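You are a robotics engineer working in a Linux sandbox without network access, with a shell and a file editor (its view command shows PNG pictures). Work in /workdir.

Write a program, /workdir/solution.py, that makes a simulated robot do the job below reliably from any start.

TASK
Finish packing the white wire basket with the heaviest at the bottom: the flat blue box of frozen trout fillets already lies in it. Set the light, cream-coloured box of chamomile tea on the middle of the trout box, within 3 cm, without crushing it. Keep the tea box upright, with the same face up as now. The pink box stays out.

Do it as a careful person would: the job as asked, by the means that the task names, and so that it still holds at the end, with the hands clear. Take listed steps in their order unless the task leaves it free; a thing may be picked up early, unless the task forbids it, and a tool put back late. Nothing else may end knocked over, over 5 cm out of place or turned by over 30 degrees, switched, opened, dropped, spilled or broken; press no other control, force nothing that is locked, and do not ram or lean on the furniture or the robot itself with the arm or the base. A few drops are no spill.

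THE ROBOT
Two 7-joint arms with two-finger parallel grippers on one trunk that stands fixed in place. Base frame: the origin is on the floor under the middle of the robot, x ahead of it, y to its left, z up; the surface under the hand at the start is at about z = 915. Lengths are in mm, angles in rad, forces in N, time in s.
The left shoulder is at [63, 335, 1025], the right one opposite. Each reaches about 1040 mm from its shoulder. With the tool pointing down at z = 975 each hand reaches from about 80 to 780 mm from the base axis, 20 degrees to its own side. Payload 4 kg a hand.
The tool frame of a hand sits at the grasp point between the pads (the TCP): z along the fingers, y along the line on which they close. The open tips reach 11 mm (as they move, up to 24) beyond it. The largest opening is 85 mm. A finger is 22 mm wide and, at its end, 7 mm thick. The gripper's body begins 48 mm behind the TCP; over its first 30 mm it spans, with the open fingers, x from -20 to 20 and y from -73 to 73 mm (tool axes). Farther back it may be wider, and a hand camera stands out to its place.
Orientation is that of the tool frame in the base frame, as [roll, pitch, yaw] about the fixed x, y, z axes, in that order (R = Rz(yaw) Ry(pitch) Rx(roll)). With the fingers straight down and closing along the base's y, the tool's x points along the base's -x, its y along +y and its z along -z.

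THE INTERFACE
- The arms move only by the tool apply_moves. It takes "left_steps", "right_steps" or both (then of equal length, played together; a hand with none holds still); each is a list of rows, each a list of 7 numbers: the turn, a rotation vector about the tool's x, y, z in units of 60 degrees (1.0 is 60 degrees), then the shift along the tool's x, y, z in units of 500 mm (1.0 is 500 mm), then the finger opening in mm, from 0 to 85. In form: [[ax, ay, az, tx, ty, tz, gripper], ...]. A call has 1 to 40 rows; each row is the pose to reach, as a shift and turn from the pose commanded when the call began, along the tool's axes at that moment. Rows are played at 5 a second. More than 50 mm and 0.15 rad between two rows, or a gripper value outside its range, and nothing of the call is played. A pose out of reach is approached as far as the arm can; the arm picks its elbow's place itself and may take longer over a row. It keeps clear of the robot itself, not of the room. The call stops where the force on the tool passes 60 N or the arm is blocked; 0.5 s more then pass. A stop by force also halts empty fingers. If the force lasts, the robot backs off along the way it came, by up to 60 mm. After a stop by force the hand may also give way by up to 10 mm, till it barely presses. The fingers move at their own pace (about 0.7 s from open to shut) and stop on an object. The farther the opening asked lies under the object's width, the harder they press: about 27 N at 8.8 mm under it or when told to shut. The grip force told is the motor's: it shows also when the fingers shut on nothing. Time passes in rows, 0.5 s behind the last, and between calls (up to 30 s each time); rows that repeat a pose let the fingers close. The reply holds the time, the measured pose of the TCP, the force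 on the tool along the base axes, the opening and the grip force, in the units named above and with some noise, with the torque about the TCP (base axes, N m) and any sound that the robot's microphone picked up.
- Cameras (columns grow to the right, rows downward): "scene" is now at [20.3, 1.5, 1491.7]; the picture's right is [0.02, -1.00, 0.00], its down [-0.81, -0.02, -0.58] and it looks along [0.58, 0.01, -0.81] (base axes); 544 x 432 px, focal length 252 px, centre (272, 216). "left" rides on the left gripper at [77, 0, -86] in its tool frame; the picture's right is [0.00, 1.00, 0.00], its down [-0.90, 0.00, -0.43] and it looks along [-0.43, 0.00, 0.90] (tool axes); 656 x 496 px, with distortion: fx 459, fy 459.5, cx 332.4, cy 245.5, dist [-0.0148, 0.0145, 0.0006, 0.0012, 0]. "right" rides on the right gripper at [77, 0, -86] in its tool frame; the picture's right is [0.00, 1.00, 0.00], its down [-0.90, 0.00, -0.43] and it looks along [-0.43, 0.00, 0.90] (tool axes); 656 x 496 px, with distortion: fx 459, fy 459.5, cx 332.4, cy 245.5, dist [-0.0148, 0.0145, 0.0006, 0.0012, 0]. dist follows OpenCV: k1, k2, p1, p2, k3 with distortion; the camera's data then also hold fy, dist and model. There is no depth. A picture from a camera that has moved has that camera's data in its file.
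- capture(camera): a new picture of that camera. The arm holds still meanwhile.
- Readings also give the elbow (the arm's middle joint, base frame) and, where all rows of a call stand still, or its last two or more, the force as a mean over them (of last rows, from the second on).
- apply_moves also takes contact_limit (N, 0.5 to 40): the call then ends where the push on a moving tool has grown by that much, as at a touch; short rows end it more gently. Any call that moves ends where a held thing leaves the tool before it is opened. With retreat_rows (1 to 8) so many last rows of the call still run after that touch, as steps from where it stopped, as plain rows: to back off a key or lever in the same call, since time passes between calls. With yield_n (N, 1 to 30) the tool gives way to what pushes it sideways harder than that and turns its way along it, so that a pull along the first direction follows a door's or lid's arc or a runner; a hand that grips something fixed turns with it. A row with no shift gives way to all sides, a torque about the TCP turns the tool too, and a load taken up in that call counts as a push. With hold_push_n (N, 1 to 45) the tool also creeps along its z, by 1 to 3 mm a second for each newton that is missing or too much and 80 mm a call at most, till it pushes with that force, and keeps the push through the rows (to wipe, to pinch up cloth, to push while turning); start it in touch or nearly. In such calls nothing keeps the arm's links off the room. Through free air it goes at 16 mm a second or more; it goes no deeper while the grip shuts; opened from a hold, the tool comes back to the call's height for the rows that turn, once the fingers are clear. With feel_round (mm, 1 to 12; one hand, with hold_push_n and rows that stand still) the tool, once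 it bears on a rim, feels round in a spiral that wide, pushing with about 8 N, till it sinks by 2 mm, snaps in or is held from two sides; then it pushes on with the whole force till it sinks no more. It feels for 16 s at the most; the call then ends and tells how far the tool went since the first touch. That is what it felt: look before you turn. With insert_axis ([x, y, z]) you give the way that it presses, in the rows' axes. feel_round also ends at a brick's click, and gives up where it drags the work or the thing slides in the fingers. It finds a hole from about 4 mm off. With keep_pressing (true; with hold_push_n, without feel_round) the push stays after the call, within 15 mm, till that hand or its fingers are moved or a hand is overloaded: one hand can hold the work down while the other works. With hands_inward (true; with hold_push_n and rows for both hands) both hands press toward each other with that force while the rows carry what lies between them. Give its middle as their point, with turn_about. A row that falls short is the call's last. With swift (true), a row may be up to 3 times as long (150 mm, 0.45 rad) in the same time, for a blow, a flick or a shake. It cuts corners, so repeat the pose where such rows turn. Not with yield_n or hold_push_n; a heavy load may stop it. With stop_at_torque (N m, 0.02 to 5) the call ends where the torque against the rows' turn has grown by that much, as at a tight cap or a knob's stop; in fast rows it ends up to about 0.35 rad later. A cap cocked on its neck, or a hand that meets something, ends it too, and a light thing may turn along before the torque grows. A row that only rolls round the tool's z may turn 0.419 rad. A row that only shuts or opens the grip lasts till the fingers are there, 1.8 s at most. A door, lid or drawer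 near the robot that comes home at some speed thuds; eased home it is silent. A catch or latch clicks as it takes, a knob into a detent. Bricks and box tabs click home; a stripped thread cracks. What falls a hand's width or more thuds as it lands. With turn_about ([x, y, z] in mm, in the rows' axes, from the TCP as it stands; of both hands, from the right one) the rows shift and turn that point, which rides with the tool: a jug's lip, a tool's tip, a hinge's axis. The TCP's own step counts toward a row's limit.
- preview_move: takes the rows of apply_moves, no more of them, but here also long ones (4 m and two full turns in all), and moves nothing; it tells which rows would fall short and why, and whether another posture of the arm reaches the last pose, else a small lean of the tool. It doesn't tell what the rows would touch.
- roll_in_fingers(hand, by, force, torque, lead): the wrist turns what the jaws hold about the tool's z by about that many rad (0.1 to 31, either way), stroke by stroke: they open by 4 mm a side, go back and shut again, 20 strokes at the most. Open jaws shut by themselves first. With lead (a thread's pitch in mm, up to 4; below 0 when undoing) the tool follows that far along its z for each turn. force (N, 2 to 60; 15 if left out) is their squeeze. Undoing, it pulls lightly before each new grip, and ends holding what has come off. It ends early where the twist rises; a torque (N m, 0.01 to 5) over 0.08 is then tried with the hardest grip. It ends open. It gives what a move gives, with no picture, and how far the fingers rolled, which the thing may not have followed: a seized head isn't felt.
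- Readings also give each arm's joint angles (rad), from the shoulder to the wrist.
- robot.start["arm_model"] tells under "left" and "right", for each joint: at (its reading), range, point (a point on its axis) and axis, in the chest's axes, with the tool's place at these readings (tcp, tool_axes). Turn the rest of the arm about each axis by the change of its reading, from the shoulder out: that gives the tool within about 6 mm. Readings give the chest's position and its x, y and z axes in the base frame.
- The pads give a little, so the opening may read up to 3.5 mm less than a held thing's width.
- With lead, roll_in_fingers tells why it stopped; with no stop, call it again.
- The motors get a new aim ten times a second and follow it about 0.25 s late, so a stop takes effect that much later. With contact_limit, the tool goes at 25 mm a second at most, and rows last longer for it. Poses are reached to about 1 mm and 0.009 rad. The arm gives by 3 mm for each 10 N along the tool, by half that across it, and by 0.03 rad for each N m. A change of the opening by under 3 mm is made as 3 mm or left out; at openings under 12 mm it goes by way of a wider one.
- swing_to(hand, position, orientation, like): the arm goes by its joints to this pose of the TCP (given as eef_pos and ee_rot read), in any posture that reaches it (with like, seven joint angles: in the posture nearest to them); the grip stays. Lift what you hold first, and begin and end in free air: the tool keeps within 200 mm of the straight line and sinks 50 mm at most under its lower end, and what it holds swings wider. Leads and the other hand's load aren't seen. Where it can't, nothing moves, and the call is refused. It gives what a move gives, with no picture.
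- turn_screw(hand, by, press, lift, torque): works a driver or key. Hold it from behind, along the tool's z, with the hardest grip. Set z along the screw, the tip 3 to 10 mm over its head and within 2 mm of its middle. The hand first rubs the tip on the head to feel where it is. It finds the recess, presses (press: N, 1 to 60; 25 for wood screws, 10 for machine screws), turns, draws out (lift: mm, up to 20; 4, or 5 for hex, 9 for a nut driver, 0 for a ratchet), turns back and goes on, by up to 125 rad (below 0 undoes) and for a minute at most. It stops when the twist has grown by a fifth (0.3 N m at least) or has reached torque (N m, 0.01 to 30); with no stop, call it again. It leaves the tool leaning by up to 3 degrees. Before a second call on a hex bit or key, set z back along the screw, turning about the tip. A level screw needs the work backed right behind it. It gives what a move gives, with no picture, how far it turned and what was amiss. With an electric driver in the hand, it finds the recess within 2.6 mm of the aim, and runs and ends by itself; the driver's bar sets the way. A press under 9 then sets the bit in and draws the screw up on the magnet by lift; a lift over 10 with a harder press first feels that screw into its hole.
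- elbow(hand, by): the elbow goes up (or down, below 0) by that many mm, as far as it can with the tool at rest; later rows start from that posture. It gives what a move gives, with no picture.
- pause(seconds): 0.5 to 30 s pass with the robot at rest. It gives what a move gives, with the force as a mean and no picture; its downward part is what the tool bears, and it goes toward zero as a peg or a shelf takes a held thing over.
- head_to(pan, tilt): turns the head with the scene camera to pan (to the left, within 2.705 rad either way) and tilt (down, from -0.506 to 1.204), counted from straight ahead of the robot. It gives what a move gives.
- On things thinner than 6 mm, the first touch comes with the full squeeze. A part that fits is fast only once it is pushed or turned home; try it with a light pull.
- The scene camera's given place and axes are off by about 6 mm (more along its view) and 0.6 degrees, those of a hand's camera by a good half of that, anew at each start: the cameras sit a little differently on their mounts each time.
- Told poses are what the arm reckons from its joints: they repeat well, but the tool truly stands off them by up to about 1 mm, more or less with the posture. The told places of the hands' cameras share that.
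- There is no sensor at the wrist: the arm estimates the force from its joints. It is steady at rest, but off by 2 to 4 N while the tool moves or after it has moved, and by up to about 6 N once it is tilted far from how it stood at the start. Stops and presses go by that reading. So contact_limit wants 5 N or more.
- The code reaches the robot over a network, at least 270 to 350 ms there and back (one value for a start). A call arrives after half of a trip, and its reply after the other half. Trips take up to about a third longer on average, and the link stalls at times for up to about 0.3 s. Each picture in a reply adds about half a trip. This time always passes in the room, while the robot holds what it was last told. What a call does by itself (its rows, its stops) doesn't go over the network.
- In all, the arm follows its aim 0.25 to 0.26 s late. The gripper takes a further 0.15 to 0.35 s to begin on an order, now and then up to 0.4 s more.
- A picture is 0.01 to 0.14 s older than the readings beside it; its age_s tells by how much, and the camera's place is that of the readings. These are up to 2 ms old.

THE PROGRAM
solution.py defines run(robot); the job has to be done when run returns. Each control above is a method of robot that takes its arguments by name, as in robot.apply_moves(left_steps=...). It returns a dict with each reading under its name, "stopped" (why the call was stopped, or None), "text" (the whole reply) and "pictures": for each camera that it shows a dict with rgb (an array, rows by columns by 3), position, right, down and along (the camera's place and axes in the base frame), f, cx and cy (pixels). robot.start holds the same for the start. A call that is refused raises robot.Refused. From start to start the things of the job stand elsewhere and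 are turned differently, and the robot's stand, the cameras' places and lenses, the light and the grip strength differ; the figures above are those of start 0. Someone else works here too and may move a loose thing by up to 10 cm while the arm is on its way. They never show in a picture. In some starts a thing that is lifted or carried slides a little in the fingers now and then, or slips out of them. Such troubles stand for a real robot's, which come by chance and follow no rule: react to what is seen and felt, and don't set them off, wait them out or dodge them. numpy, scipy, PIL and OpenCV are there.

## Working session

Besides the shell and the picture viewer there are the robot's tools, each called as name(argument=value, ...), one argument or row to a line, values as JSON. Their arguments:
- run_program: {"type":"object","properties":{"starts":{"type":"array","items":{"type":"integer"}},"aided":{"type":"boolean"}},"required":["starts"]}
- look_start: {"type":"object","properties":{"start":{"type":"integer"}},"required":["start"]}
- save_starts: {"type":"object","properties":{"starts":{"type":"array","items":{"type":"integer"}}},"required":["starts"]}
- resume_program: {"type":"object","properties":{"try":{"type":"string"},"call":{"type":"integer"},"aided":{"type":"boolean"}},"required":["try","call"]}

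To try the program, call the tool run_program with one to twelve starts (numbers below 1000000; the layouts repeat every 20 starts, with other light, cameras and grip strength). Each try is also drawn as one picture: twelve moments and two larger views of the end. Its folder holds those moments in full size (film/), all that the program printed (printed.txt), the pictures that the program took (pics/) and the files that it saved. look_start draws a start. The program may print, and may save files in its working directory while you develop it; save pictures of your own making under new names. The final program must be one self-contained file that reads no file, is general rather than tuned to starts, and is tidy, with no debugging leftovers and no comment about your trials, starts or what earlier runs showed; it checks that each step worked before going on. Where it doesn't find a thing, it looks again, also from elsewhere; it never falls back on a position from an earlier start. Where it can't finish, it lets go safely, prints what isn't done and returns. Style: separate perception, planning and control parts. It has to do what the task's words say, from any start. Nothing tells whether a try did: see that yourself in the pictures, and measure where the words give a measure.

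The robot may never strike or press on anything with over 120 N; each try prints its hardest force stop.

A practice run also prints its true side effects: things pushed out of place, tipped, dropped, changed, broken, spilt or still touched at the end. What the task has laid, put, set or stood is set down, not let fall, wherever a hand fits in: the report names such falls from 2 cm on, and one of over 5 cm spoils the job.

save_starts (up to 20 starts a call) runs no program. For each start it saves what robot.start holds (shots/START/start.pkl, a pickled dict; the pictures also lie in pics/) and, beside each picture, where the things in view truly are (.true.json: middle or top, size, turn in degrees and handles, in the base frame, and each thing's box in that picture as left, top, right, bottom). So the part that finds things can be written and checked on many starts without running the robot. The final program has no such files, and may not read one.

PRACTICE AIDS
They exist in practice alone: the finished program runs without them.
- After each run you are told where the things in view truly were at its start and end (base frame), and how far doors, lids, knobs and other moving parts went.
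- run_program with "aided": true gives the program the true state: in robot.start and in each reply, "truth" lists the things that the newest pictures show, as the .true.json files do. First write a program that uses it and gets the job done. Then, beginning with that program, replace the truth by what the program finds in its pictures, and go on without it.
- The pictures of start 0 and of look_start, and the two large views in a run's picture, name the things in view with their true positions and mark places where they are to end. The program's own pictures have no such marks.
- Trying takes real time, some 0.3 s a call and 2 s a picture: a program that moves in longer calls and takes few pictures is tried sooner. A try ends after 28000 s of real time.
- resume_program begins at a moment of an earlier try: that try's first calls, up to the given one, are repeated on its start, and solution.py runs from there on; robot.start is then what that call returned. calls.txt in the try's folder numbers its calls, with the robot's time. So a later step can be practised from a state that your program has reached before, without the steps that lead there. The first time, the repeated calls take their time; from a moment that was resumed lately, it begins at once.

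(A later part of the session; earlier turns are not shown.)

run_program(
  starts=[0],
  aided=true,
)

```text
start 0: the program ran to its end; ended at 31 s after 19 calls; force stops 0; side effects: none; picture: runs/004_start0/film.png
truly, at the start (base frame, mm): chamomile tea box middle [285.0, -95.0, 950.0], turned -85.0 degrees; box of frozen trout fillets middle [410.0, 150.0, 941.0], turned 180.0 degrees; freezer basket middle [409.0, 150.0, 1000.0], turned 90.0 degrees; fruit pectin box middle [350.0, -320.0, 980.0], turned 90.0 degrees; walnut middle [720.0, -127.0, 936.0], turned 162.0 degrees; baking cabinet left drawer middle [404.0, -122.0, 775.0], slid to 0.0 (shut 0.0, open 424.0); walnut middle [735.0, -174.0, 936.0], turned -126.0 degrees; walnut middle [760.0, -98.0, 936.0], turned 90.0 degrees; nut dish middle [760.0, -140.0, 930.0], turned 90.0 degrees; tortilla press lever middle [777.0, 70.0, 952.0], turned to -0.0 degrees (shut 0.0, open 112.0); tortilla press middle [760.0, 70.0, 944.0], turned -90.0 degrees; jar cabinet right drawer middle [404.0, 292.0, 775.0], slid to 0.0 (shut 0.0, open 424.0)
truly, at the end (base frame, mm): chamomile tea box middle [285.0, -95.0, 950.0], turned -85.0 degrees; box of frozen trout fillets middle [410.0, 150.0, 941.0], turned 180.0 degrees; freezer basket middle [409.0, 150.0, 1000.0], turned 90.0 degrees; fruit pectin box middle [350.0, -320.0, 980.0], turned 90.0 degrees; jar cabinet right drawer middle [404.0, 292.0, 775.0], slid to 0.0 (shut 0.0, open 424.0); citrus press lever middle [787.0, 280.0, 1075.0], turned to -0.0 degrees (shut 0.0, open 112.0); walnut middle [720.0, -127.0, 936.0], turned 162.0 degrees; tortilla press lever middle [777.0, 70.0, 952.0], turned to -0.0 degrees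 (shut 0.0, open 112.0); walnut middle [735.0, -174.0, 936.0], turned -126.0 degrees; tortilla press middle [760.0, 70.0, 944.0], turned -90.0 degrees
truly, parts that move: baking cabinet left drawer slides from 0 (shut) to 424 (open) mm: 0 at the start, 0 to 0 on the way, 0 at the end; tortilla press lever turns from 0 (shut) to 112 (open) degrees: -0 at the start, -0 to -0 on the way, -0 at the end; jar cabinet right drawer slides from 0 (shut) to 424 (open) mm: 0 at the start, 0 to 0 on the way, 0 at the end; citrus press lever turns from 0 (shut) to 112 (open) degrees: -0 at the start, -0 to -0 on the way, -0 at the end
: 'every row is in reach', 'every row is in reach': '', 'pictures': {}}
park t 3.1 stop None pics []
    left [328.4, 184.3, 1194.5] [3.141, 0.0, -3.14] F [0.0, 0.8, 0.9] w 85.1 0.0 [0.574, -0.01, 0.079, 1.395, 0.002, 1.758, 2.646]
    right [329.3, -330.4, 1200.4] [3.142, 0.005, 2.538] F [-0.8, -0.6, -0.1] w 85.1 0.1 [-0.276, -0.091, -0.234, 1.445, -0.017, 1.778, 2.576]
l t 4.6 stop None pics []
    left [400.5, 149.8, 1199.9] [3.14, -0.002, -3.14] F [1.3, 1.7, 1.6] w 85.1 0.1 [0.55, 0.188, 0.091, 1.152, -0.017, 1.803, 2.674]
    right [329.6, -330.0, 1200.2] [-3.14, 0.005, 2.539] F [-1.5, -0.1, -1.0] w 85.1 0.1 [-0.274, -0.089, -0.236, 1.445, -0.016, 1.78, 2.574]
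l t 9.0 stop None pics []
    left [399.8, 149.5, 1200.2] [3.14, -0.002, -1.571] F [0.8, 1.7, 1.9] w 85.1 0.0 [0.656, 0.185, 0.23, 1.159, -0.045, 1.803, 1.131]
    right [329.6, -330.0, 1200.2] [-3.14, 0.005, 2.539] F [-1.5, -0.2, -1.0] w 85.1 0.1 [-0.274, -0.089, -0.236, 1.445, -0.016, 1.78, 2.574]
l t 13.5 stop None pics []
    left [399.7, 150.5, 1200.4] [3.142, -0.003, -0.005] F [1.4, 1.9, -0.2] w 85.1 0.1 [0.812, 0.185, 0.436, 1.169, -0.079, 1.799, -0.396]
    right [329.6, -330.0, 1200.2] [-3.14, 0.005, 2.539] F [-1.5, -0.1, -0.9] w 85.1 0.0 [-0.274, -0.089, -0.236, 1.445, -0.016, 1.78, 2.574]
l t 17.9 stop None pics []
    left [400.0, 149.7, 1200.1] [-3.138, -0.004, -1.569] F [0.5, 1.0, 0.5] w 85.1 0.1 [0.689, 0.182, 0.274, 1.166, -0.052, 1.796, 1.138]
    right [329.6, -330.0, 1200.2] [-3.14, 0.005, 2.539] F [-1.6, -0.2, -1.0] w 85.1 0.1 [-0.274, -0.089, -0.236, 1.445, -0.016, 1.78, 2.574]
l t 21.4 stop None pics []
    left [400.3, 150.2, 1158.9] [3.138, -0.002, 3.14] F [-0.1, 1.7, 2.9] w 85.1 0.0 [0.525, 0.173, 0.052, 1.307, -0.007, 1.667, 2.669]
    right [329.6, -330.0, 1200.2] [-3.14, 0.005, 2.539] F [-1.5, -0.2, -1.1] w 85.1 0.0 [-0.274, -0.089, -0.236, 1.445, -0.016, 1.78, 2.574]
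swing t 26.2 stop None pics []
    left [400.2, 150.1, 1159.2] [3.138, 0.0, -3.142] F [0.1, 1.5, 1.7] w 85.1 0.1 [0.527, 0.171, 0.052, 1.306, -0.005, 1.667, 2.665]
    right [400.0, -141.8, 1225.2] [-0.014, -1.548, -1.558] F [-0.9, 0.8, -0.3] w 85.1 0.2 [-0.436, 0.305, -0.113, 1.993, -1.344, 1.806, 2.314]
l t 30.1 stop None pics []
    left [400.1, 150.5, 1160.2] [3.138, 0.004, -1.571] F [1.0, 0.6, 0.8] w 85.1 0.0 [0.677, 0.171, 0.246, 1.306, -0.038, 1.674, 1.133]
    right [399.8, -141.7, 1225.2] [0.017, -1.548, -1.592] F [-0.8, 0.9, -0.7] w 85.1 0.0 [-0.436, 0.305, -0.113, 1.993, -1.344, 1.805, 2.314]
```

```bash
cd /workdir; head -2 runs/004_start0/printed.txt; ls runs/004_start0/pics | grep png | tr '\n' ' '; cat > dev/mont.py <<'E'
import sys, numpy as np
from PIL import Image
def mont(files, out='/tmp/a.png', cols=3, w=520):
    ims=[]
    for f in files:
        im=f if isinstance(f,np.ndarray) else np.array(Image.open(f).convert('RGB'))
        im=Image.fromarray(im); h=int(w*0.76)
        s=min(w/im.width,h/im.height); im=im.resize((int(im.width*s),int(im.height*s)),Image.LANCZOS)
        c=Image.new('RGB',(w,h)); c.paste(im); ims.append(np.array(c))
    while len(ims)%cols: ims.append(ims[0]*0)
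    Image.fromarray(np.vstack([np.hstack(ims[i:i+cols]) for i in range(0,len(ims),cols)])).save(out)
if __name__=='__main__':
    d=sys.argv[1]; mont([f'{d}/{n}.png' for n in sys.argv[4:]], cols=int(sys.argv[2]), w=int(sys.argv[3]))
E
cd runs/004_start0/pics; python3 /workdir/dev/mont.py . 2 656 $(ls *right.png | tail -2 | sed s/.png//) $(ls *left.png | tail -2 | sed s/.png//)
```

```text
{'stopped': None, 'text': 'left hand would fall short: row 2 (row 2: the arm would meet the other arm; short by 298.0 mm and 0.0 rad; no clear posture reaches the last pose from here)', 'left hand would fall short': 'row 2 (row 2: the arm would meet the other arm; short by 298.0 mm and 0.0 rad; no clear posture reaches the last pose from here)', 'pictures': {}}
{'stopped': None, 'text': 'every row is in reach', 'every row is in reach': '', 'pictures': {}}
000_left.png 000_right.png 000_scene.png 005_left.png 006_scene.png 008_left.png 009_scene.png 011_left.png 012_scene.png 017_right.png 020_right.png 021_scene.png 
```

View /tmp/a.png

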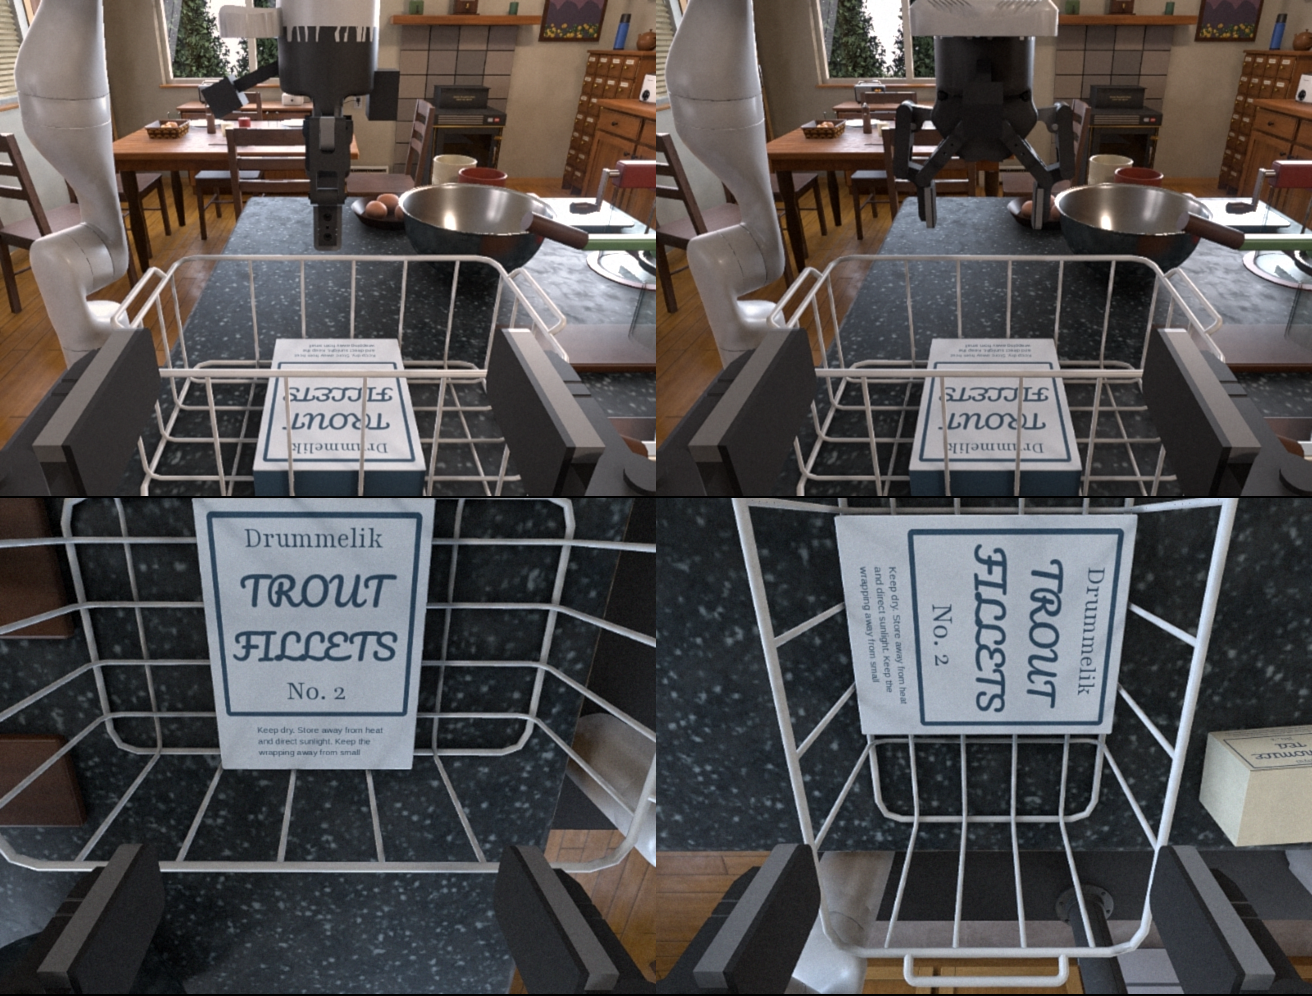

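```bash
cd /workdir; cat > solution.py <<'E'
import numpy as np, pickle
from scipy.spatial.transform import Rotation as Rot
def down(h):
    return Rot.from_euler('z', h).as_matrix() @ np.diag([-1., 1., -1.])
NAMES={'chamomile tea box':'tea','box of frozen trout fillets':'trout','freezer basket':'basket','fruit pectin box':'pink'}
class Arm:
    def __init__(s, robot):
        s.r = robot; s.last = robot.start; s.grip = {'left': 85., 'right': 85.}; s.shots=[]; s.T={}; s.h={'left':0.,'right':0.}; s.truth(robot.start)
    def truth(s,r):
        for t in r.get('truth',[]):
            if t['name'] in NAMES: s.T[NAMES[t['name']]]=t
    def pose(s, h):
        return np.array(s.last[h+'_eef_pos']), Rot.from_euler('xyz', s.last[h+'_ee_rot']).as_matrix()
    def note(s, r, tag):
        s.last = r; s.truth(r); t=s.T['tea']; h='left'
        print(tag, r['time_s'], (r['stopped'] or '')[:90], r[h+'_eef_pos'], 'F', r[h+'_ft_force'], 'w', r[h+'_grip_width'], r[h+'_grip_force'], '| tea', t['centre'], t['yaw'], t['tilt'], '| tr', s.T['trout']['centre'], [l for l in r['text'].split('\n') if 'sound' in l or 'heard' in l])
    def move(s, h, p, head, step=35, turn=0.13, grip=None, hold=0, tag='', **kw):
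        p0, R0 = s.pose(h); h0=np.arctan2(-R0[1,0],-R0[0,0]); h0+=2*np.pi*np.round((s.h[h]-h0)/2/np.pi)
        if grip is not None: s.grip[h] = grip
        p=np.array(p,float)
        n = max(1, int(np.ceil(max(np.linalg.norm(p-p0)/step, abs(head-h0)/turn))))
        if abs(head-h0)>2.6 or n>36:
            s.move(h,(p+p0)/2,(head+h0)/2,step,turn,tag=tag,**kw)
            if s.last['stopped']: return s.last
            return s.move(h,p,head,step,turn,hold=hold,tag=tag,**kw)
        rows = [list(Rot.from_matrix(R0.T@down(h0+(head-h0)*k/n)).as_rotvec()/(np.pi/3)) + list(R0.T@(p-p0)*k/n/500) + [s.grip[h]] for k in range(1, n+1)]
        rows += [rows[-1]]*hold
        s.h[h]=head
        s.note(s.r.apply_moves(**{h+'_steps': rows}, **kw), tag)
        return s.last
    def cap(s, c, tag):
        r = s.r.capture(camera=c); s.truth(r)
        s.shots.append(dict(tag=tag,cam=c,pic=r['pictures'][c],truth=dict(s.T),read={k:v for k,v in s.last.items() if k not in('pictures','truth')}))
def run(robot):
    a = Arm(robot)
    try: job(a,robot)
    finally: pickle.dump(a.shots,open('shots.pkl','wb'))
def job(a,robot):
    p,_=a.pose('right'); a.move('right',[p[0],p[1],1200],0,tag='rup')
    a.move('right',[300,-450,1200],-0.9,tag='park')
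    p,_=a.pose('left'); a.move('left',[p[0],p[1],1200],0,tag='lup')
    a.note(robot.head_to(pan=0,tilt=1.0),'head')
    a.cap('scene','survey')
    c=np.array(a.T['trout']['centre'])
    a.move('left',[c[0]-40,c[1],1200],0,tag='overtrout'); a.cap('left','trout')
    for attempt in range(4):
        for z in (1120,1020,1020,1020):
            t=np.array(a.T['tea']['centre']); h=np.radians(a.T['tea']['yaw']); h=(h-np.pi/2)%np.pi+np.pi/2
            cam=t[:2]-85*np.array([np.cos(h),np.sin(h)])
            if cam[1]>a.T['basket']['centre'][1]-140 and t[2]<960: h-=np.pi
            zz=z+t[2]-950
            if a.pose('left')[0][2]>1150 and z==1120: a.move('left',[t[0],t[1]+0,1140],h,tag='approach')
            a.move('left',[t[0],t[1],zz],h,tag='hover'); a.cap('left','hover%d'%z)
            if z==1020 and np.linalg.norm(t-a.T['tea']['centre'])<2: break
        r=a.move('left',[t[0],t[1],t[2]+12],h,step=5,tag='down',contact_limit=6)
        a.cap('left','around')
        if r['stopped']:
            a.move('left',[t[0],t[1],1120],h,tag='retry'); continue
        for g in (72,69,66):
            a.move('left',[t[0],t[1],t[2]+12],h,grip=g,hold=3,tag='grip%d'%g)
        a.cap('left','gripped')
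        ok=True
        for tag,p,hh,st in (('lift',[t[0],t[1],t[2]+40],h,10),('raise',[t[0],t[1],1160],h,20),('carry',[c[0],c[1],1160],np.pi,25),('lower',[c[0],c[1],1025],np.pi,15)):
            r=a.move('left',p,hh,step=st,tag=tag); a.cap('left',tag)
            if tag=='carry': a.cap('scene',tag)
            if r['stopped'] or r['left_grip_force']<2: ok=False; break
        if not ok:
            p,_=a.pose('left'); a.move('left',[p[0],p[1],1160],a.h['left'],grip=85,tag='lost'); a.cap('left','lost'); a.cap('scene','lost'); continue
        a.move('left',[c[0],c[1],995],np.pi,step=1.5,tag='touch',contact_limit=5)
        a.note(robot.pause(seconds=0.5),'pause')
        p,_=a.pose('left'); a.move('left',p,np.pi,grip=85,hold=3,tag='open')
        a.move('left',[p[0],p[1],1180],np.pi,step=20,tag='up'); a.cap('left','done'); a.cap('scene','done')
        break
E
cp solution.py dev/aided1.py
```

```text
(no output)
```

run_program(
  starts=[0,1,2],
  aided=true,
)

```text
start 0: the program ran to its end; ended at 49 s after 33 calls; force stops 0; side effects: none; picture: runs/005_start0/film.png
truly, at the start (base frame, mm): chamomile tea box middle [285.0, -95.0, 950.0], turned -85.0 degrees; box of frozen trout fillets middle [410.0, 150.0, 941.0], turned 180.0 degrees; freezer basket middle [409.0, 150.0, 1000.0], turned 90.0 degrees; fruit pectin box middle [350.0, -320.0, 980.0], turned 90.0 degrees; walnut middle [720.0, -127.0, 936.0], turned 162.0 degrees; baking cabinet left drawer middle [404.0, -122.0, 775.0], slid to 0.0 (shut 0.0, open 424.0); walnut middle [735.0, -174.0, 936.0], turned -126.0 degrees; walnut middle [760.0, -98.0, 936.0], turned 90.0 degrees; nut dish middle [760.0, -140.0, 930.0], turned 90.0 degrees; tortilla press lever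 middle [777.0, 70.0, 952.0], turned to -0.0 degrees (shut 0.0, open 112.0); tortilla press middle [760.0, 70.0, 944.0], turned -90.0 degrees; jar cabinet right drawer middle [404.0, 292.0, 775.0], slid to 0.0 (shut 0.0, open 424.0)
truly, at the end (base frame, mm): chamomile tea box middle [409.0, 149.0, 996.0], turned 0.0 degrees; box of frozen trout fillets middle [410.0, 150.0, 941.0], turned 180.0 degrees; freezer basket middle [409.0, 150.0, 1000.0], turned 90.0 degrees; fruit pectin box middle [350.0, -320.0, 980.0], turned 90.0 degrees; jar cabinet right drawer middle [404.0, 292.0, 775.0], slid to 0.0 (shut 0.0, open 424.0); tortilla press lever middle [777.0, 70.0, 952.0], turned to -0.0 degrees (shut 0.0, open 112.0); baking cabinet right drawer middle [404.0, -533.0, 775.0], slid to 0.0 (shut 0.0, open 424.0); tortilla press middle [760.0, 70.0, 944.0], turned -90.0 degrees
truly, parts that move: baking cabinet left drawer slides from 0 (shut) to 424 (open) mm: 0 at the start, 0 to 0 on the way, 0 at the end; tortilla press lever turns from 0 (shut) to 112 (open) degrees: -0 at the start, -0 to -0 on the way, -0 at the end; jar cabinet right drawer slides from 0 (shut) to 424 (open) mm: 0 at the start, 0 to 0 on the way, 0 at the end; baking cabinet right drawer slides from 0 (shut) to 424 (open) mm: 0 at the start, 0 to 0 on the way, 0 at the end; citrus press lever turns from 0 (shut) to 112 (open) degrees: -0 at the start, -0 to -0 on the way, -0 at the end
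.7] w 85.1 0.1 | tea [285.0, -95.0, 950.0] -85.0 0 | tr [410.0, 150.0, 941.0] []
lup 5.5  [328.0, 184.3, 1199.7] F [0.7, 0.3, -0.4] w 85.1 0.1 | tea [285.0, -95.0, 950.0] -85.0 0 | tr [410.0, 150.0, 941.0] []
head 6.9  [328.2, 184.2, 1199.6] F [0.9, 0.3, -0.4] w 85.1 0.0 | tea [285.0, -95.0, 950.0] -85.0 0 | tr [410.0, 150.0, 941.0] []
overtrout 8.6  [370.8, 149.4, 1200.1] F [0.4, 1.2, 1.2] w 85.1 0.0 | tea [285.0, -95.0, 950.0] -85.0 0 | tr [410.0, 150.0, 941.0] []
approach 12.6  [284.1, -94.6, 1140.3] F [1.8, 2.7, 1.2] w 85.1 0.2 | tea [285.0, -95.0, 950.0] -85.0 0 | tr [410.0, 150.0, 941.0] []
hover 13.6  [283.8, -94.8, 1120.7] F [0.6, 1.8, 1.8] w 85.1 0.1 | tea [285.0, -95.0, 950.0] -85.0 0 | tr [410.0, 150.0, 941.0] []
hover 15.5  [285.8, -94.8, 1019.8] F [0.8, 0.3, 1.4] w 85.1 0.1 | tea [285.0, -95.0, 950.0] -85.0 0 | tr [410.0, 150.0, 941.0] []
down 19.3  [285.1, -95.2, 961.5] F [0.5, 0.9, 1.5] w 85.1 0.1 | tea [285.0, -95.0, 950.0] -85.0 0 | tr [410.0, 150.0, 941.0] []
grip72 21.4  [285.2, -95.1, 962.0] F [0.5, 1.0, 1.3] w 72.3 0.0 | tea [285.0, -95.0, 950.0] -85.0 0 | tr [410.0, 150.0, 941.0] []
grip69 23.1  [284.7, -95.0, 962.2] F [1.0, 1.4, 0.7] w 70.1 0.7 | tea [284.0, -95.0, 950.0] -85.0 0 | tr [410.0, 150.0, 941.0] []
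grip66 24.7  [284.8, -95.1, 962.7] F [0.7, 1.8, 2.2] w 69.1 8.0 | tea [284.0, -95.0, 950.0] -85.0 0 | tr [410.0, 150.0, 941.0] []
lift 26.7  [284.7, -94.3, 989.7] F [2.2, 0.9, -0.4] w 69.1 7.8 | tea [284.0, -94.0, 977.0] -85.0 1 | tr [410.0, 150.0, 941.0] []
raise 29.8  [285.2, -95.8, 1159.6] F [1.6, 1.9, -0.3] w 69.1 7.2 | tea [285.0, -96.0, 1147.0] -85.0 1 | tr [410.0, 150.0, 941.0] []
carry 33.8  [411.0, 149.7, 1161.0] F [1.6, 0.9, 1.1] w 69.1 7.4 | tea [411.0, 149.0, 1148.0] -1.0 1 | tr [410.0, 150.0, 941.0] []
lower 37.7  [409.1, 150.3, 1024.6] F [1.0, 1.2, 2.0] w 69.1 7.6 | tea [409.0, 150.0, 1012.0] 0.0 1 | tr [410.0, 150.0, 941.0] []
touch 41.9 stopped in row 14 (left hand): the force on the tool changed by as much as was asked; the  [409.6, 149.2, 1008.2] F [1.5, 1.8, 2.8] w 69.1 7.6 | tea [409.0, 149.0, 996.0] 0.0 0 | tr [410.0, 150.0, 941.0] []
pause 43.2  [409.5, 149.2, 1008.2] F [1.4, 1.8, 2.4] w 69.1 7.5 | tea [409.0, 149.0, 996.0] 0.0 0 | tr [410.0, 150.0, 941.0] []
open 44.9  [409.7, 149.3, 1008.1] F [1.1, 1.6, 2.0] w 85.1 0.0 | tea [409.0, 149.0, 996.0] 0.0 0 | tr [410.0, 150.0, 941.0] []
up 47.5  [409.6, 150.0, 1180.0] F [1.6, 1.2, 0.7] w 85.1 0.0 | tea [409.0, 149.0, 996.0] 0.0 0 | tr [410.0, 150.0, 941.0] []

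start 1: the program ran to its end; ended at 50 s after 34 calls; force stops 0; side effects: none; picture: runs/005_start1/film.png
truly, at the start (base frame, mm): chamomile tea box middle [253.0, -102.0, 950.0], turned 41.0 degrees; box of frozen trout fillets middle [410.0, 150.0, 941.0], turned 180.0 degrees; freezer basket middle [409.0, 150.0, 1000.0], turned 90.0 degrees; fruit pectin box middle [350.0, -320.0, 980.0], turned 90.0 degrees; jar cabinet right drawer middle [404.0, 292.0, 775.0], slid to 0.0 (shut 0.0, open 424.0); citrus press lever middle [787.0, 280.0, 1075.0], turned to -0.0 degrees (shut 0.0, open 112.0); baking cabinet left drawer middle [404.0, -122.0, 775.0], slid to 0.0 (shut 0.0, open 424.0); steel mixing bowl middle [650.0, 520.0, 977.0], turned -90.0 degrees; walnut middle [720.0, -127.0, 936.0], turned 162.0 degrees
truly, at the end (base frame, mm): chamomile tea box middle [410.0, 150.0, 996.0], turned 0.0 degrees; box of frozen trout fillets middle [410.0, 150.0, 941.0], turned 180.0 degrees; freezer basket middle [409.0, 150.0, 1000.0], turned 90.0 degrees; fruit pectin box middle [350.0, -320.0, 980.0], turned 90.0 degrees; jar cabinet right drawer middle [404.0, 292.0, 775.0], slid to 0.0 (shut 0.0, open 424.0); tortilla press lever middle [777.0, 70.0, 952.0], turned to -0.0 degrees (shut 0.0, open 112.0); baking cabinet right drawer middle [404.0, -533.0, 775.0], slid to 0.0 (shut 0.0, open 424.0); tortilla press middle [760.0, 70.0, 944.0], turned -90.0 degrees
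truly, parts that move: jar cabinet right drawer slides from 0 (shut) to 424 (open) mm: 0 at the start, 0 to 0 on the way, 0 at the end; citrus press lever turns from 0 (shut) to 112 (open) degrees: -0 at the start, -0 to -0 on the way, -0 at the end; baking cabinet left drawer slides from 0 (shut) to 424 (open) mm: 0 at the start, 0 to 0 on the way, 0 at the end; baking cabinet right drawer slides from 0 (shut) to 424 (open) mm: 0 at the start, 0 to 0 on the way, 0 at the end; tortilla press lever turns from 0 (shut) to 112 (open) degrees: -0 at the start, -0 to -0 on the way, -0 at the end
 | tr [410.0, 150.0, 941.0] []
head 6.8  [394.6, 235.5, 1199.9] F [-0.8, -2.1, 1.8] w 85.2 0.0 | tea [253.0, -102.0, 950.0] 41.0 0 | tr [410.0, 150.0, 941.0] []
overtrout 8.7  [369.5, 149.7, 1200.5] F [2.2, -1.4, 0.6] w 85.2 0.1 | tea [253.0, -102.0, 950.0] 41.0 0 | tr [410.0, 150.0, 941.0] []
approach 13.0  [311.5, 24.2, 1170.2] F [2.5, -3.0, 1.7] w 85.2 0.2 | tea [253.0, -102.0, 950.0] 41.0 0 | tr [410.0, 150.0, 941.0] []
approach 16.8  [253.1, -101.9, 1140.6] F [1.3, -1.1, -0.9] w 85.2 0.0 | tea [253.0, -102.0, 950.0] 41.0 0 | tr [410.0, 150.0, 941.0] []
hover 17.9  [252.7, -101.9, 1119.5] F [-1.4, -5.1, 0.1] w 85.2 0.0 | tea [253.0, -102.0, 950.0] 41.0 0 | tr [410.0, 150.0, 941.0] []
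hover 19.9  [253.4, -101.7, 1020.5] F [1.4, -2.7, 2.0] w 85.2 0.0 | tea [253.0, -102.0, 950.0] 41.0 0 | tr [410.0, 150.0, 941.0] []
down 23.7  [253.1, -102.6, 961.5] F [2.1, -1.4, -0.2] w 85.2 0.2 | tea [253.0, -102.0, 950.0] 41.0 0 | tr [410.0, 150.0, 941.0] []
grip72 25.7  [253.2, -102.7, 962.0] F [2.3, -1.4, -0.2] w 72.4 0.0 | tea [253.0, -102.0, 950.0] 41.0 0 | tr [410.0, 150.0, 941.0] []
grip69 27.4  [252.7, -101.1, 962.4] F [0.2, -2.5, -1.0] w 70.0 1.7 | tea [253.0, -102.0, 950.0] 41.0 0 | tr [410.0, 150.0, 941.0] []
grip66 29.0  [253.0, -102.7, 962.9] F [0.9, -3.0, 2.1] w 68.8 12.5 | tea [253.0, -103.0, 950.0] 41.0 0 | tr [410.0, 150.0, 941.0] []
lift 30.9  [252.4, -102.1, 989.3] F [1.5, -2.8, -0.7] w 68.8 12.5 | tea [252.0, -103.0, 976.0] 41.0 1 | tr [410.0, 150.0, 941.0] []
raise 34.0  [253.1, -101.8, 1159.3] F [0.0, -1.7, -1.7] w 68.8 12.4 | tea [253.0, -102.0, 1146.0] 41.0 1 | tr [410.0, 150.0, 941.0] []
carry 37.7  [410.2, 150.2, 1160.7] F [3.0, -2.3, -1.8] w 68.8 12.7 | tea [411.0, 150.0, 1148.0] 0.0 1 | tr [410.0, 150.0, 941.0] []
lower 41.5  [409.9, 150.5, 1024.1] F [-0.5, -1.6, -0.4] w 68.8 12.4 | tea [410.0, 150.0, 999.0] 0.0 1 | tr [410.0, 150.0, 941.0] []
touch 43.9 stopped in row 6 (left hand): the force on the tool changed by as much as was asked; the c [410.6, 150.5, 1021.7] F [-0.3, -2.5, 0.1] w 68.8 12.8 | tea [411.0, 150.0, 996.0] 0.0 0 | tr [410.0, 150.0, 941.0] []
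pause 45.2  [409.4, 150.1, 1021.7] F [-1.1, -2.2, -1.6] w 68.8 12.2 | tea [410.0, 150.0, 996.0] 0.0 0 | tr [410.0, 150.0, 941.0] []
open 46.8  [409.4, 150.2, 1021.7] F [-1.4, -1.7, -1.5] w 85.2 0.0 | tea [410.0, 150.0, 996.0] 0.0 0 | tr [410.0, 150.0, 941.0] []
up 49.2  [410.3, 150.1, 1179.6] F [3.6, -1.7, -0.8] w 85.2 0.1 | tea [410.0, 150.0, 996.0] 0.0 0 | tr [410.0, 150.0, 941.0] []

start 2: the program ran to its end; ended at 50 s after 39 calls; force stops 0; side effects: none; picture: runs/005_start2/film.png
truly, at the start (base frame, mm): chamomile tea box middle [409.0, -183.0, 950.0], turned -138.0 degrees; box of frozen trout fillets middle [460.0, 150.0, 941.0], turned -180.0 degrees; fruit pectin box middle [400.0, -320.0, 980.0], turned 90.0 degrees; freezer basket middle [458.0, 151.0, 1000.0], turned 90.0 degrees; baking cabinet left drawer middle [454.0, -122.0, 775.0], slid to 0.0 (shut 0.0, open 424.0); walnut middle [770.0, -127.0, 936.0], turned 162.0 degrees; walnut middle [785.0, -174.0, 936.0], turned -126.0 degrees
truly, at the end (base frame, mm): chamomile tea box middle [324.0, -221.0, 950.0], turned -138.0 degrees; box of frozen trout fillets middle [460.0, 150.0, 941.0], turned -180.0 degrees; fruit pectin box middle [401.0, -320.0, 980.0], turned 90.0 degrees; baking cabinet left drawer middle [454.0, -122.0, 775.0], slid to 0.0 (shut 0.0, open 424.0); freezer basket middle [458.0, 151.0, 1000.0], turned 90.0 degrees
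truly, parts that move: baking cabinet left drawer slides from 0 (shut) to 424 (open) mm: 0 at the start, 0 to 0 on the way, 0 at the end; jar cabinet right drawer slides from 0 (shut) to 424 (open) mm: 0 at the start, 0 to 0 on the way, 0 at the end; baking cabinet right drawer slides from 0 (shut) to 424 (open) mm: 0 at the start, 0 to 0 on the way, 0 at the end
1  [409.5, -182.8, 1020.8] F [1.3, -0.2, 0.0] w 85.1 0.0 | tea [356.0, -207.0, 950.0] -138.0 0 | tr [460.0, 150.0, 941.0] []
hover 22.0  [323.5, -220.5, 1019.5] F [1.5, -0.5, -1.5] w 85.1 0.1 | tea [324.0, -221.0, 950.0] -138.0 0 | tr [460.0, 150.0, 941.0] []
down 24.1 stopped in row 4 (left hand): the force on the tool changed by as much as was asked; the c [324.2, -221.5, 1012.1] F [0.8, 1.5, 1.7] w 85.1 0.1 | tea [324.0, -221.0, 950.0] -138.0 0 | tr [460.0, 150.0, 941.0] []
retry 26.7  [323.6, -219.8, 1118.5] F [-0.1, -1.3, -0.8] w 85.1 0.1 | tea [324.0, -221.0, 950.0] -138.0 0 | tr [460.0, 150.0, 941.0] []
hover 28.0  [323.4, -221.7, 1120.1] F [-0.1, -1.7, -1.0] w 85.1 0.0 | tea [324.0, -221.0, 950.0] -138.0 0 | tr [460.0, 150.0, 941.0] []
hover 30.0  [324.2, -221.8, 1021.9] F [0.0, -0.9, 0.6] w 85.1 0.1 | tea [324.0, -221.0, 950.0] -138.0 0 | tr [460.0, 150.0, 941.0] []
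down 32.1 stopped in row 4 (left hand): the force on the tool changed by as much as was asked; the c [324.6, -221.7, 1012.7] F [0.8, 1.1, -0.2] w 85.1 0.0 | tea [324.0, -221.0, 950.0] -138.0 0 | tr [460.0, 150.0, 941.0] []
retry 34.4  [324.2, -220.1, 1119.2] F [0.7, -0.9, -0.9] w 85.1 0.1 | tea [324.0, -221.0, 950.0] -138.0 0 | tr [460.0, 150.0, 941.0] []
hover 35.5  [324.0, -220.8, 1119.2] F [1.0, -1.1, -0.5] w 85.1 0.1 | tea [324.0, -221.0, 950.0] -138.0 0 | tr [460.0, 150.0, 941.0] []
hover 37.6  [324.0, -221.0, 1021.9] F [0.6, -0.6, -0.3] w 85.1 0.1 | tea [324.0, -221.0, 950.0] -138.0 0 | tr [460.0, 150.0, 941.0] []
down 39.8 stopped in row 5 (left hand): the force on the tool changed by as much as was asked; the c [324.3, -222.0, 1011.9] F [0.5, -0.4, -1.4] w 85.1 0.0 | tea [324.0, -221.0, 950.0] -138.0 0 | tr [460.0, 150.0, 941.0] []
retry 42.2  [323.6, -220.3, 1118.7] F [0.8, -0.3, -0.5] w 85.1 0.1 | tea [324.0, -221.0, 950.0] -138.0 0 | tr [460.0, 150.0, 941.0] []
hover 43.2  [324.4, -220.1, 1119.0] F [1.1, -0.2, -0.6] w 85.1 0.1 | tea [324.0, -221.0, 950.0] -138.0 0 | tr [460.0, 150.0, 941.0] []
hover 45.2  [323.9, -222.5, 1023.0] F [0.9, -0.3, 0.9] w 85.1 0.0 | tea [324.0, -221.0, 950.0] -138.0 0 | tr [460.0, 150.0, 941.0] []
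down 47.5 stopped in row 5 (left hand): the force on the tool changed by as much as was asked; the c [324.4, -222.4, 1011.9] F [0.2, 1.2, 0.7] w 85.1 0.2 | tea [324.0, -221.0, 950.0] -138.0 0 | tr [460.0, 150.0, 941.0] []
retry 49.8  [323.4, -220.5, 1118.4] F [1.6, 0.6, -1.1] w 85.1 0.1 | tea [324.0, -221.0, 950.0] -138.0 0 | tr [460.0, 150.0, 941.0] []
```

```bash
cd /workdir; python3 - <<'E'
s=open('dev/aided1.py').read()
s=s.replace("import numpy as np, pickle","import numpy as np, pickle, builtins\nLOG=open('log.txt','w')\ndef print(*a): builtins.print(*a,file=LOG,flush=True)")
open('dev/aided1.py','w').write(s)
s=s[:s.index("    c=np.array(a.T['trout']['centre'])")]
s+='''
    def go(p,R,step=30,tag='',**kw):
        p0,R0=a.pose('left'); d=R0.T@(p-p0); w=Rot.from_matrix(R0.T@R).as_rotvec()
        n=max(1,int(np.ceil(max(np.linalg.norm(d)/step,np.linalg.norm(w)/.13))))
        a.note(robot.apply_moves(left_steps=[list(w*k/n/(np.pi/3))+list(d*k/n/500)+[a.grip['left']] for k in range(1,n+1)],**kw),tag)
    t=np.array(a.T['tea']['centre']); a.move('left',[t[0],t[1],1150],np.pi/2,grip=50,tag='over')
    for h,lean,press in ((np.pi,20,1.0),(0.0,25,2.0),(np.pi/2,0,1.5)):
        t=np.array(a.T['tea']['centre'])
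        d=-np.array([np.cos(h),np.sin(h),0])
        a.move('left',[t[0],t[1],1080],h,tag='over')
        R=down(h)@Rot.from_euler('y',-lean,degrees=True).as_matrix()
        tip=t+[0,0,35]-18*d
        tcp=tip-R@np.array([11,0,19])
        go(tcp+[0,0,15],R,tag='pre'); go(tcp+[0,0,-12],R,step=1.5,contact_limit=5,tag='touch')
        p,_=a.pose('left'); go(p-[0,0,press],R,tag='press')
        go(p-[0,0,press]+d*40,R,step=4,tag='drag'); a.cap('scene','drag')
        go(p+[0,0,60]+d*40,R,tag='up'); go(p+[0,0,90]+d*40,down(h),tag='up')
'''
open('solution.py','w').write(s)
E
```

```text
(no output)
```

run_program(
  starts=[25],
  aided=true,
)

```text
start 25: the program ran to its end; ended at 62 s after 31 calls; force stops 0; side effects: none; picture: runs/006_start25/film.png
truly, at the start (base frame, mm): chamomile tea box middle [307.0, -81.0, 950.0], turned 82.0 degrees; box of frozen trout fillets middle [460.0, 200.0, 941.0], turned 180.0 degrees; freezer basket middle [459.0, 200.0, 1000.0], turned 90.0 degrees; fruit pectin box middle [400.0, -270.0, 980.0], turned 90.0 degrees; jar cabinet right drawer middle [454.0, 342.0, 775.0], slid to 0.0 (shut 0.0, open 424.0); baking cabinet left drawer middle [454.0, -72.0, 775.0], slid to 0.0 (shut 0.0, open 424.0); citrus press lever middle [837.0, 330.0, 1075.0], turned to -0.0 degrees (shut 0.0, open 112.0)
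truly, at the end (base frame, mm): chamomile tea box middle [302.0, -115.0, 950.0], turned 82.0 degrees; box of frozen trout fillets middle [460.0, 200.0, 941.0], turned 180.0 degrees; fruit pectin box middle [400.0, -270.0, 980.0], turned 90.0 degrees; baking cabinet left drawer middle [454.0, -72.0, 775.0], slid to 0.0 (shut 0.0, open 424.0); freezer basket middle [459.0, 200.0, 1000.0], turned 90.0 degrees
truly, parts that move: jar cabinet right drawer slides from 0 (shut) to 424 (open) mm: 0 at the start, 0 to 0 on the way, 0 at the end; baking cabinet left drawer slides from 0 (shut) to 424 (open) mm: 0 at the start, 0 to 0 on the way, 0 at the end; citrus press lever turns from 0 (shut) to 112 (open) degrees: -0 at the start, -0 to -0 on the way, -0 at the end
```

```bash
cd /workdir; cut -c1-200 runs/*_start25/log.txt | sed -E 's/\| tr .*//; s/\(left hand\): the force.*the c?o?//' | tail -22
```

```text
over 15.0  [307.1, -80.5, 1080.6] F [-0.9, 0.0, 1.1] w 50.4 0.0 | tea [307.0, -81.0, 950.0] 82.0 0 
pre 16.4  [285.6, -81.8, 1021.8] F [-0.4, 0.0, 0.7] w 50.4 0.1 | tea [307.0, -81.0, 950.0] 82.0 0 
touch 19.9 stopped in row 14  [285.5, -81.0, 1007.9] F [0.0, -1.1, 1.2] w 50.4 0.4 | tea [307.0, -81.0, 950.0] 82.0 0 
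press 21.0  [285.7, -80.9, 1007.6] F [0.5, -0.7, 1.9] w 50.4 0.5 | tea [307.0, -81.0, 950.0] 82.0 0 
drag 23.8  [323.7, -81.5, 1007.4] F [-1.5, 0.5, 5.7] w 50.4 0.6 | tea [341.0, -81.0, 950.0] 82.0 0 
up 25.6  [326.8, -80.3, 1066.9] F [-1.1, -1.1, -0.6] w 50.4 0.1 | tea [342.0, -81.0, 950.0] 82.0 0 
up 27.0  [325.9, -80.8, 1097.7] F [1.2, -0.2, -0.9] w 50.4 0.1 | tea [342.0, -81.0, 950.0] 82.0 0 
over 30.4  [334.0, -80.7, 1088.3] F [1.0, -0.2, 1.0] w 50.4 0.1 | tea [342.0, -81.0, 950.0] 82.0 0 
over 33.9  [342.1, -81.2, 1080.4] F [0.5, -0.2, 0.9] w 50.4 0.0 | tea [342.0, -81.0, 950.0] 82.0 0 
pre 35.5  [361.6, -81.2, 1021.6] F [-0.1, 0.1, 0.7] w 50.4 0.1 | tea [342.0, -81.0, 950.0] 82.0 0 
touch 39.0 stopped in row 14  [361.5, -81.5, 1007.7] F [1.1, -0.4, 2.3] w 50.4 0.1 | tea [342.0, -81.0, 950.0] 82.0 0 
press 40.0  [361.7, -81.5, 1007.5] F [0.9, 0.1, 4.8] w 50.8 0.4 | tea [342.0, -81.0, 950.0] 82.0 0 
drag 43.1  [322.7, -81.1, 1007.1] F [3.8, 0.3, 8.2] w 50.8 1.1 | tea [304.0, -80.0, 950.0] 82.0 0 
up 44.9  [319.6, -81.0, 1064.4] F [0.6, 0.5, 0.0] w 50.4 0.0 | tea [302.0, -80.0, 950.0] 82.0 0 
up 46.6  [323.1, -81.2, 1097.2] F [-0.3, -0.2, -1.3] w 50.4 0.1 | tea [302.0, -80.0, 950.0] 82.0 0 
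over 50.0  [301.8, -80.7, 1080.6] F [0.9, -0.9, 0.6] w 50.4 0.0 | tea [302.0, -80.0, 950.0] 82.0 0 
pre 51.5  [301.5, -50.4, 1018.7] F [-0.2, 0.4, 0.1] w 50.4 0.0 | tea [302.0, -80.0, 950.0] 82.0 0 
touch 54.7 stopped in row 12  [302.0, -51.0, 1005.5] F [-0.1, 0.5, 2.8] w 50.4 0.2 | tea [302.0, -80.0, 950.0] 82.0 0 
press 55.8  [302.2, -51.0, 1005.1] F [-0.3, 0.3, 5.3] w 50.4 0.2 | tea [302.0, -80.0, 950.0] 82.0 0 
drag 58.9  [302.2, -90.1, 1004.7] F [-0.9, 1.3, 6.2] w 50.8 0.9 | tea [302.0, -115.0, 950.0] 82.0 0 
up 60.9  [301.9, -91.2, 1063.5] F [-0.2, 0.0, 1.3] w 50.4 0.0 | tea [302.0, -115.0, 950.0] 82.0 0 
up 62.1  [301.8, -91.9, 1095.7] F [0.1, -0.1, -0.1] w 50.4 0.0 | tea [302.0, -115.0, 950.0] 82.0 0 
```

```bash
cd /workdir; cp solution.py dev/drag_test.py; cp dev/aided1.py solution.py
```

```text
(no output)
```

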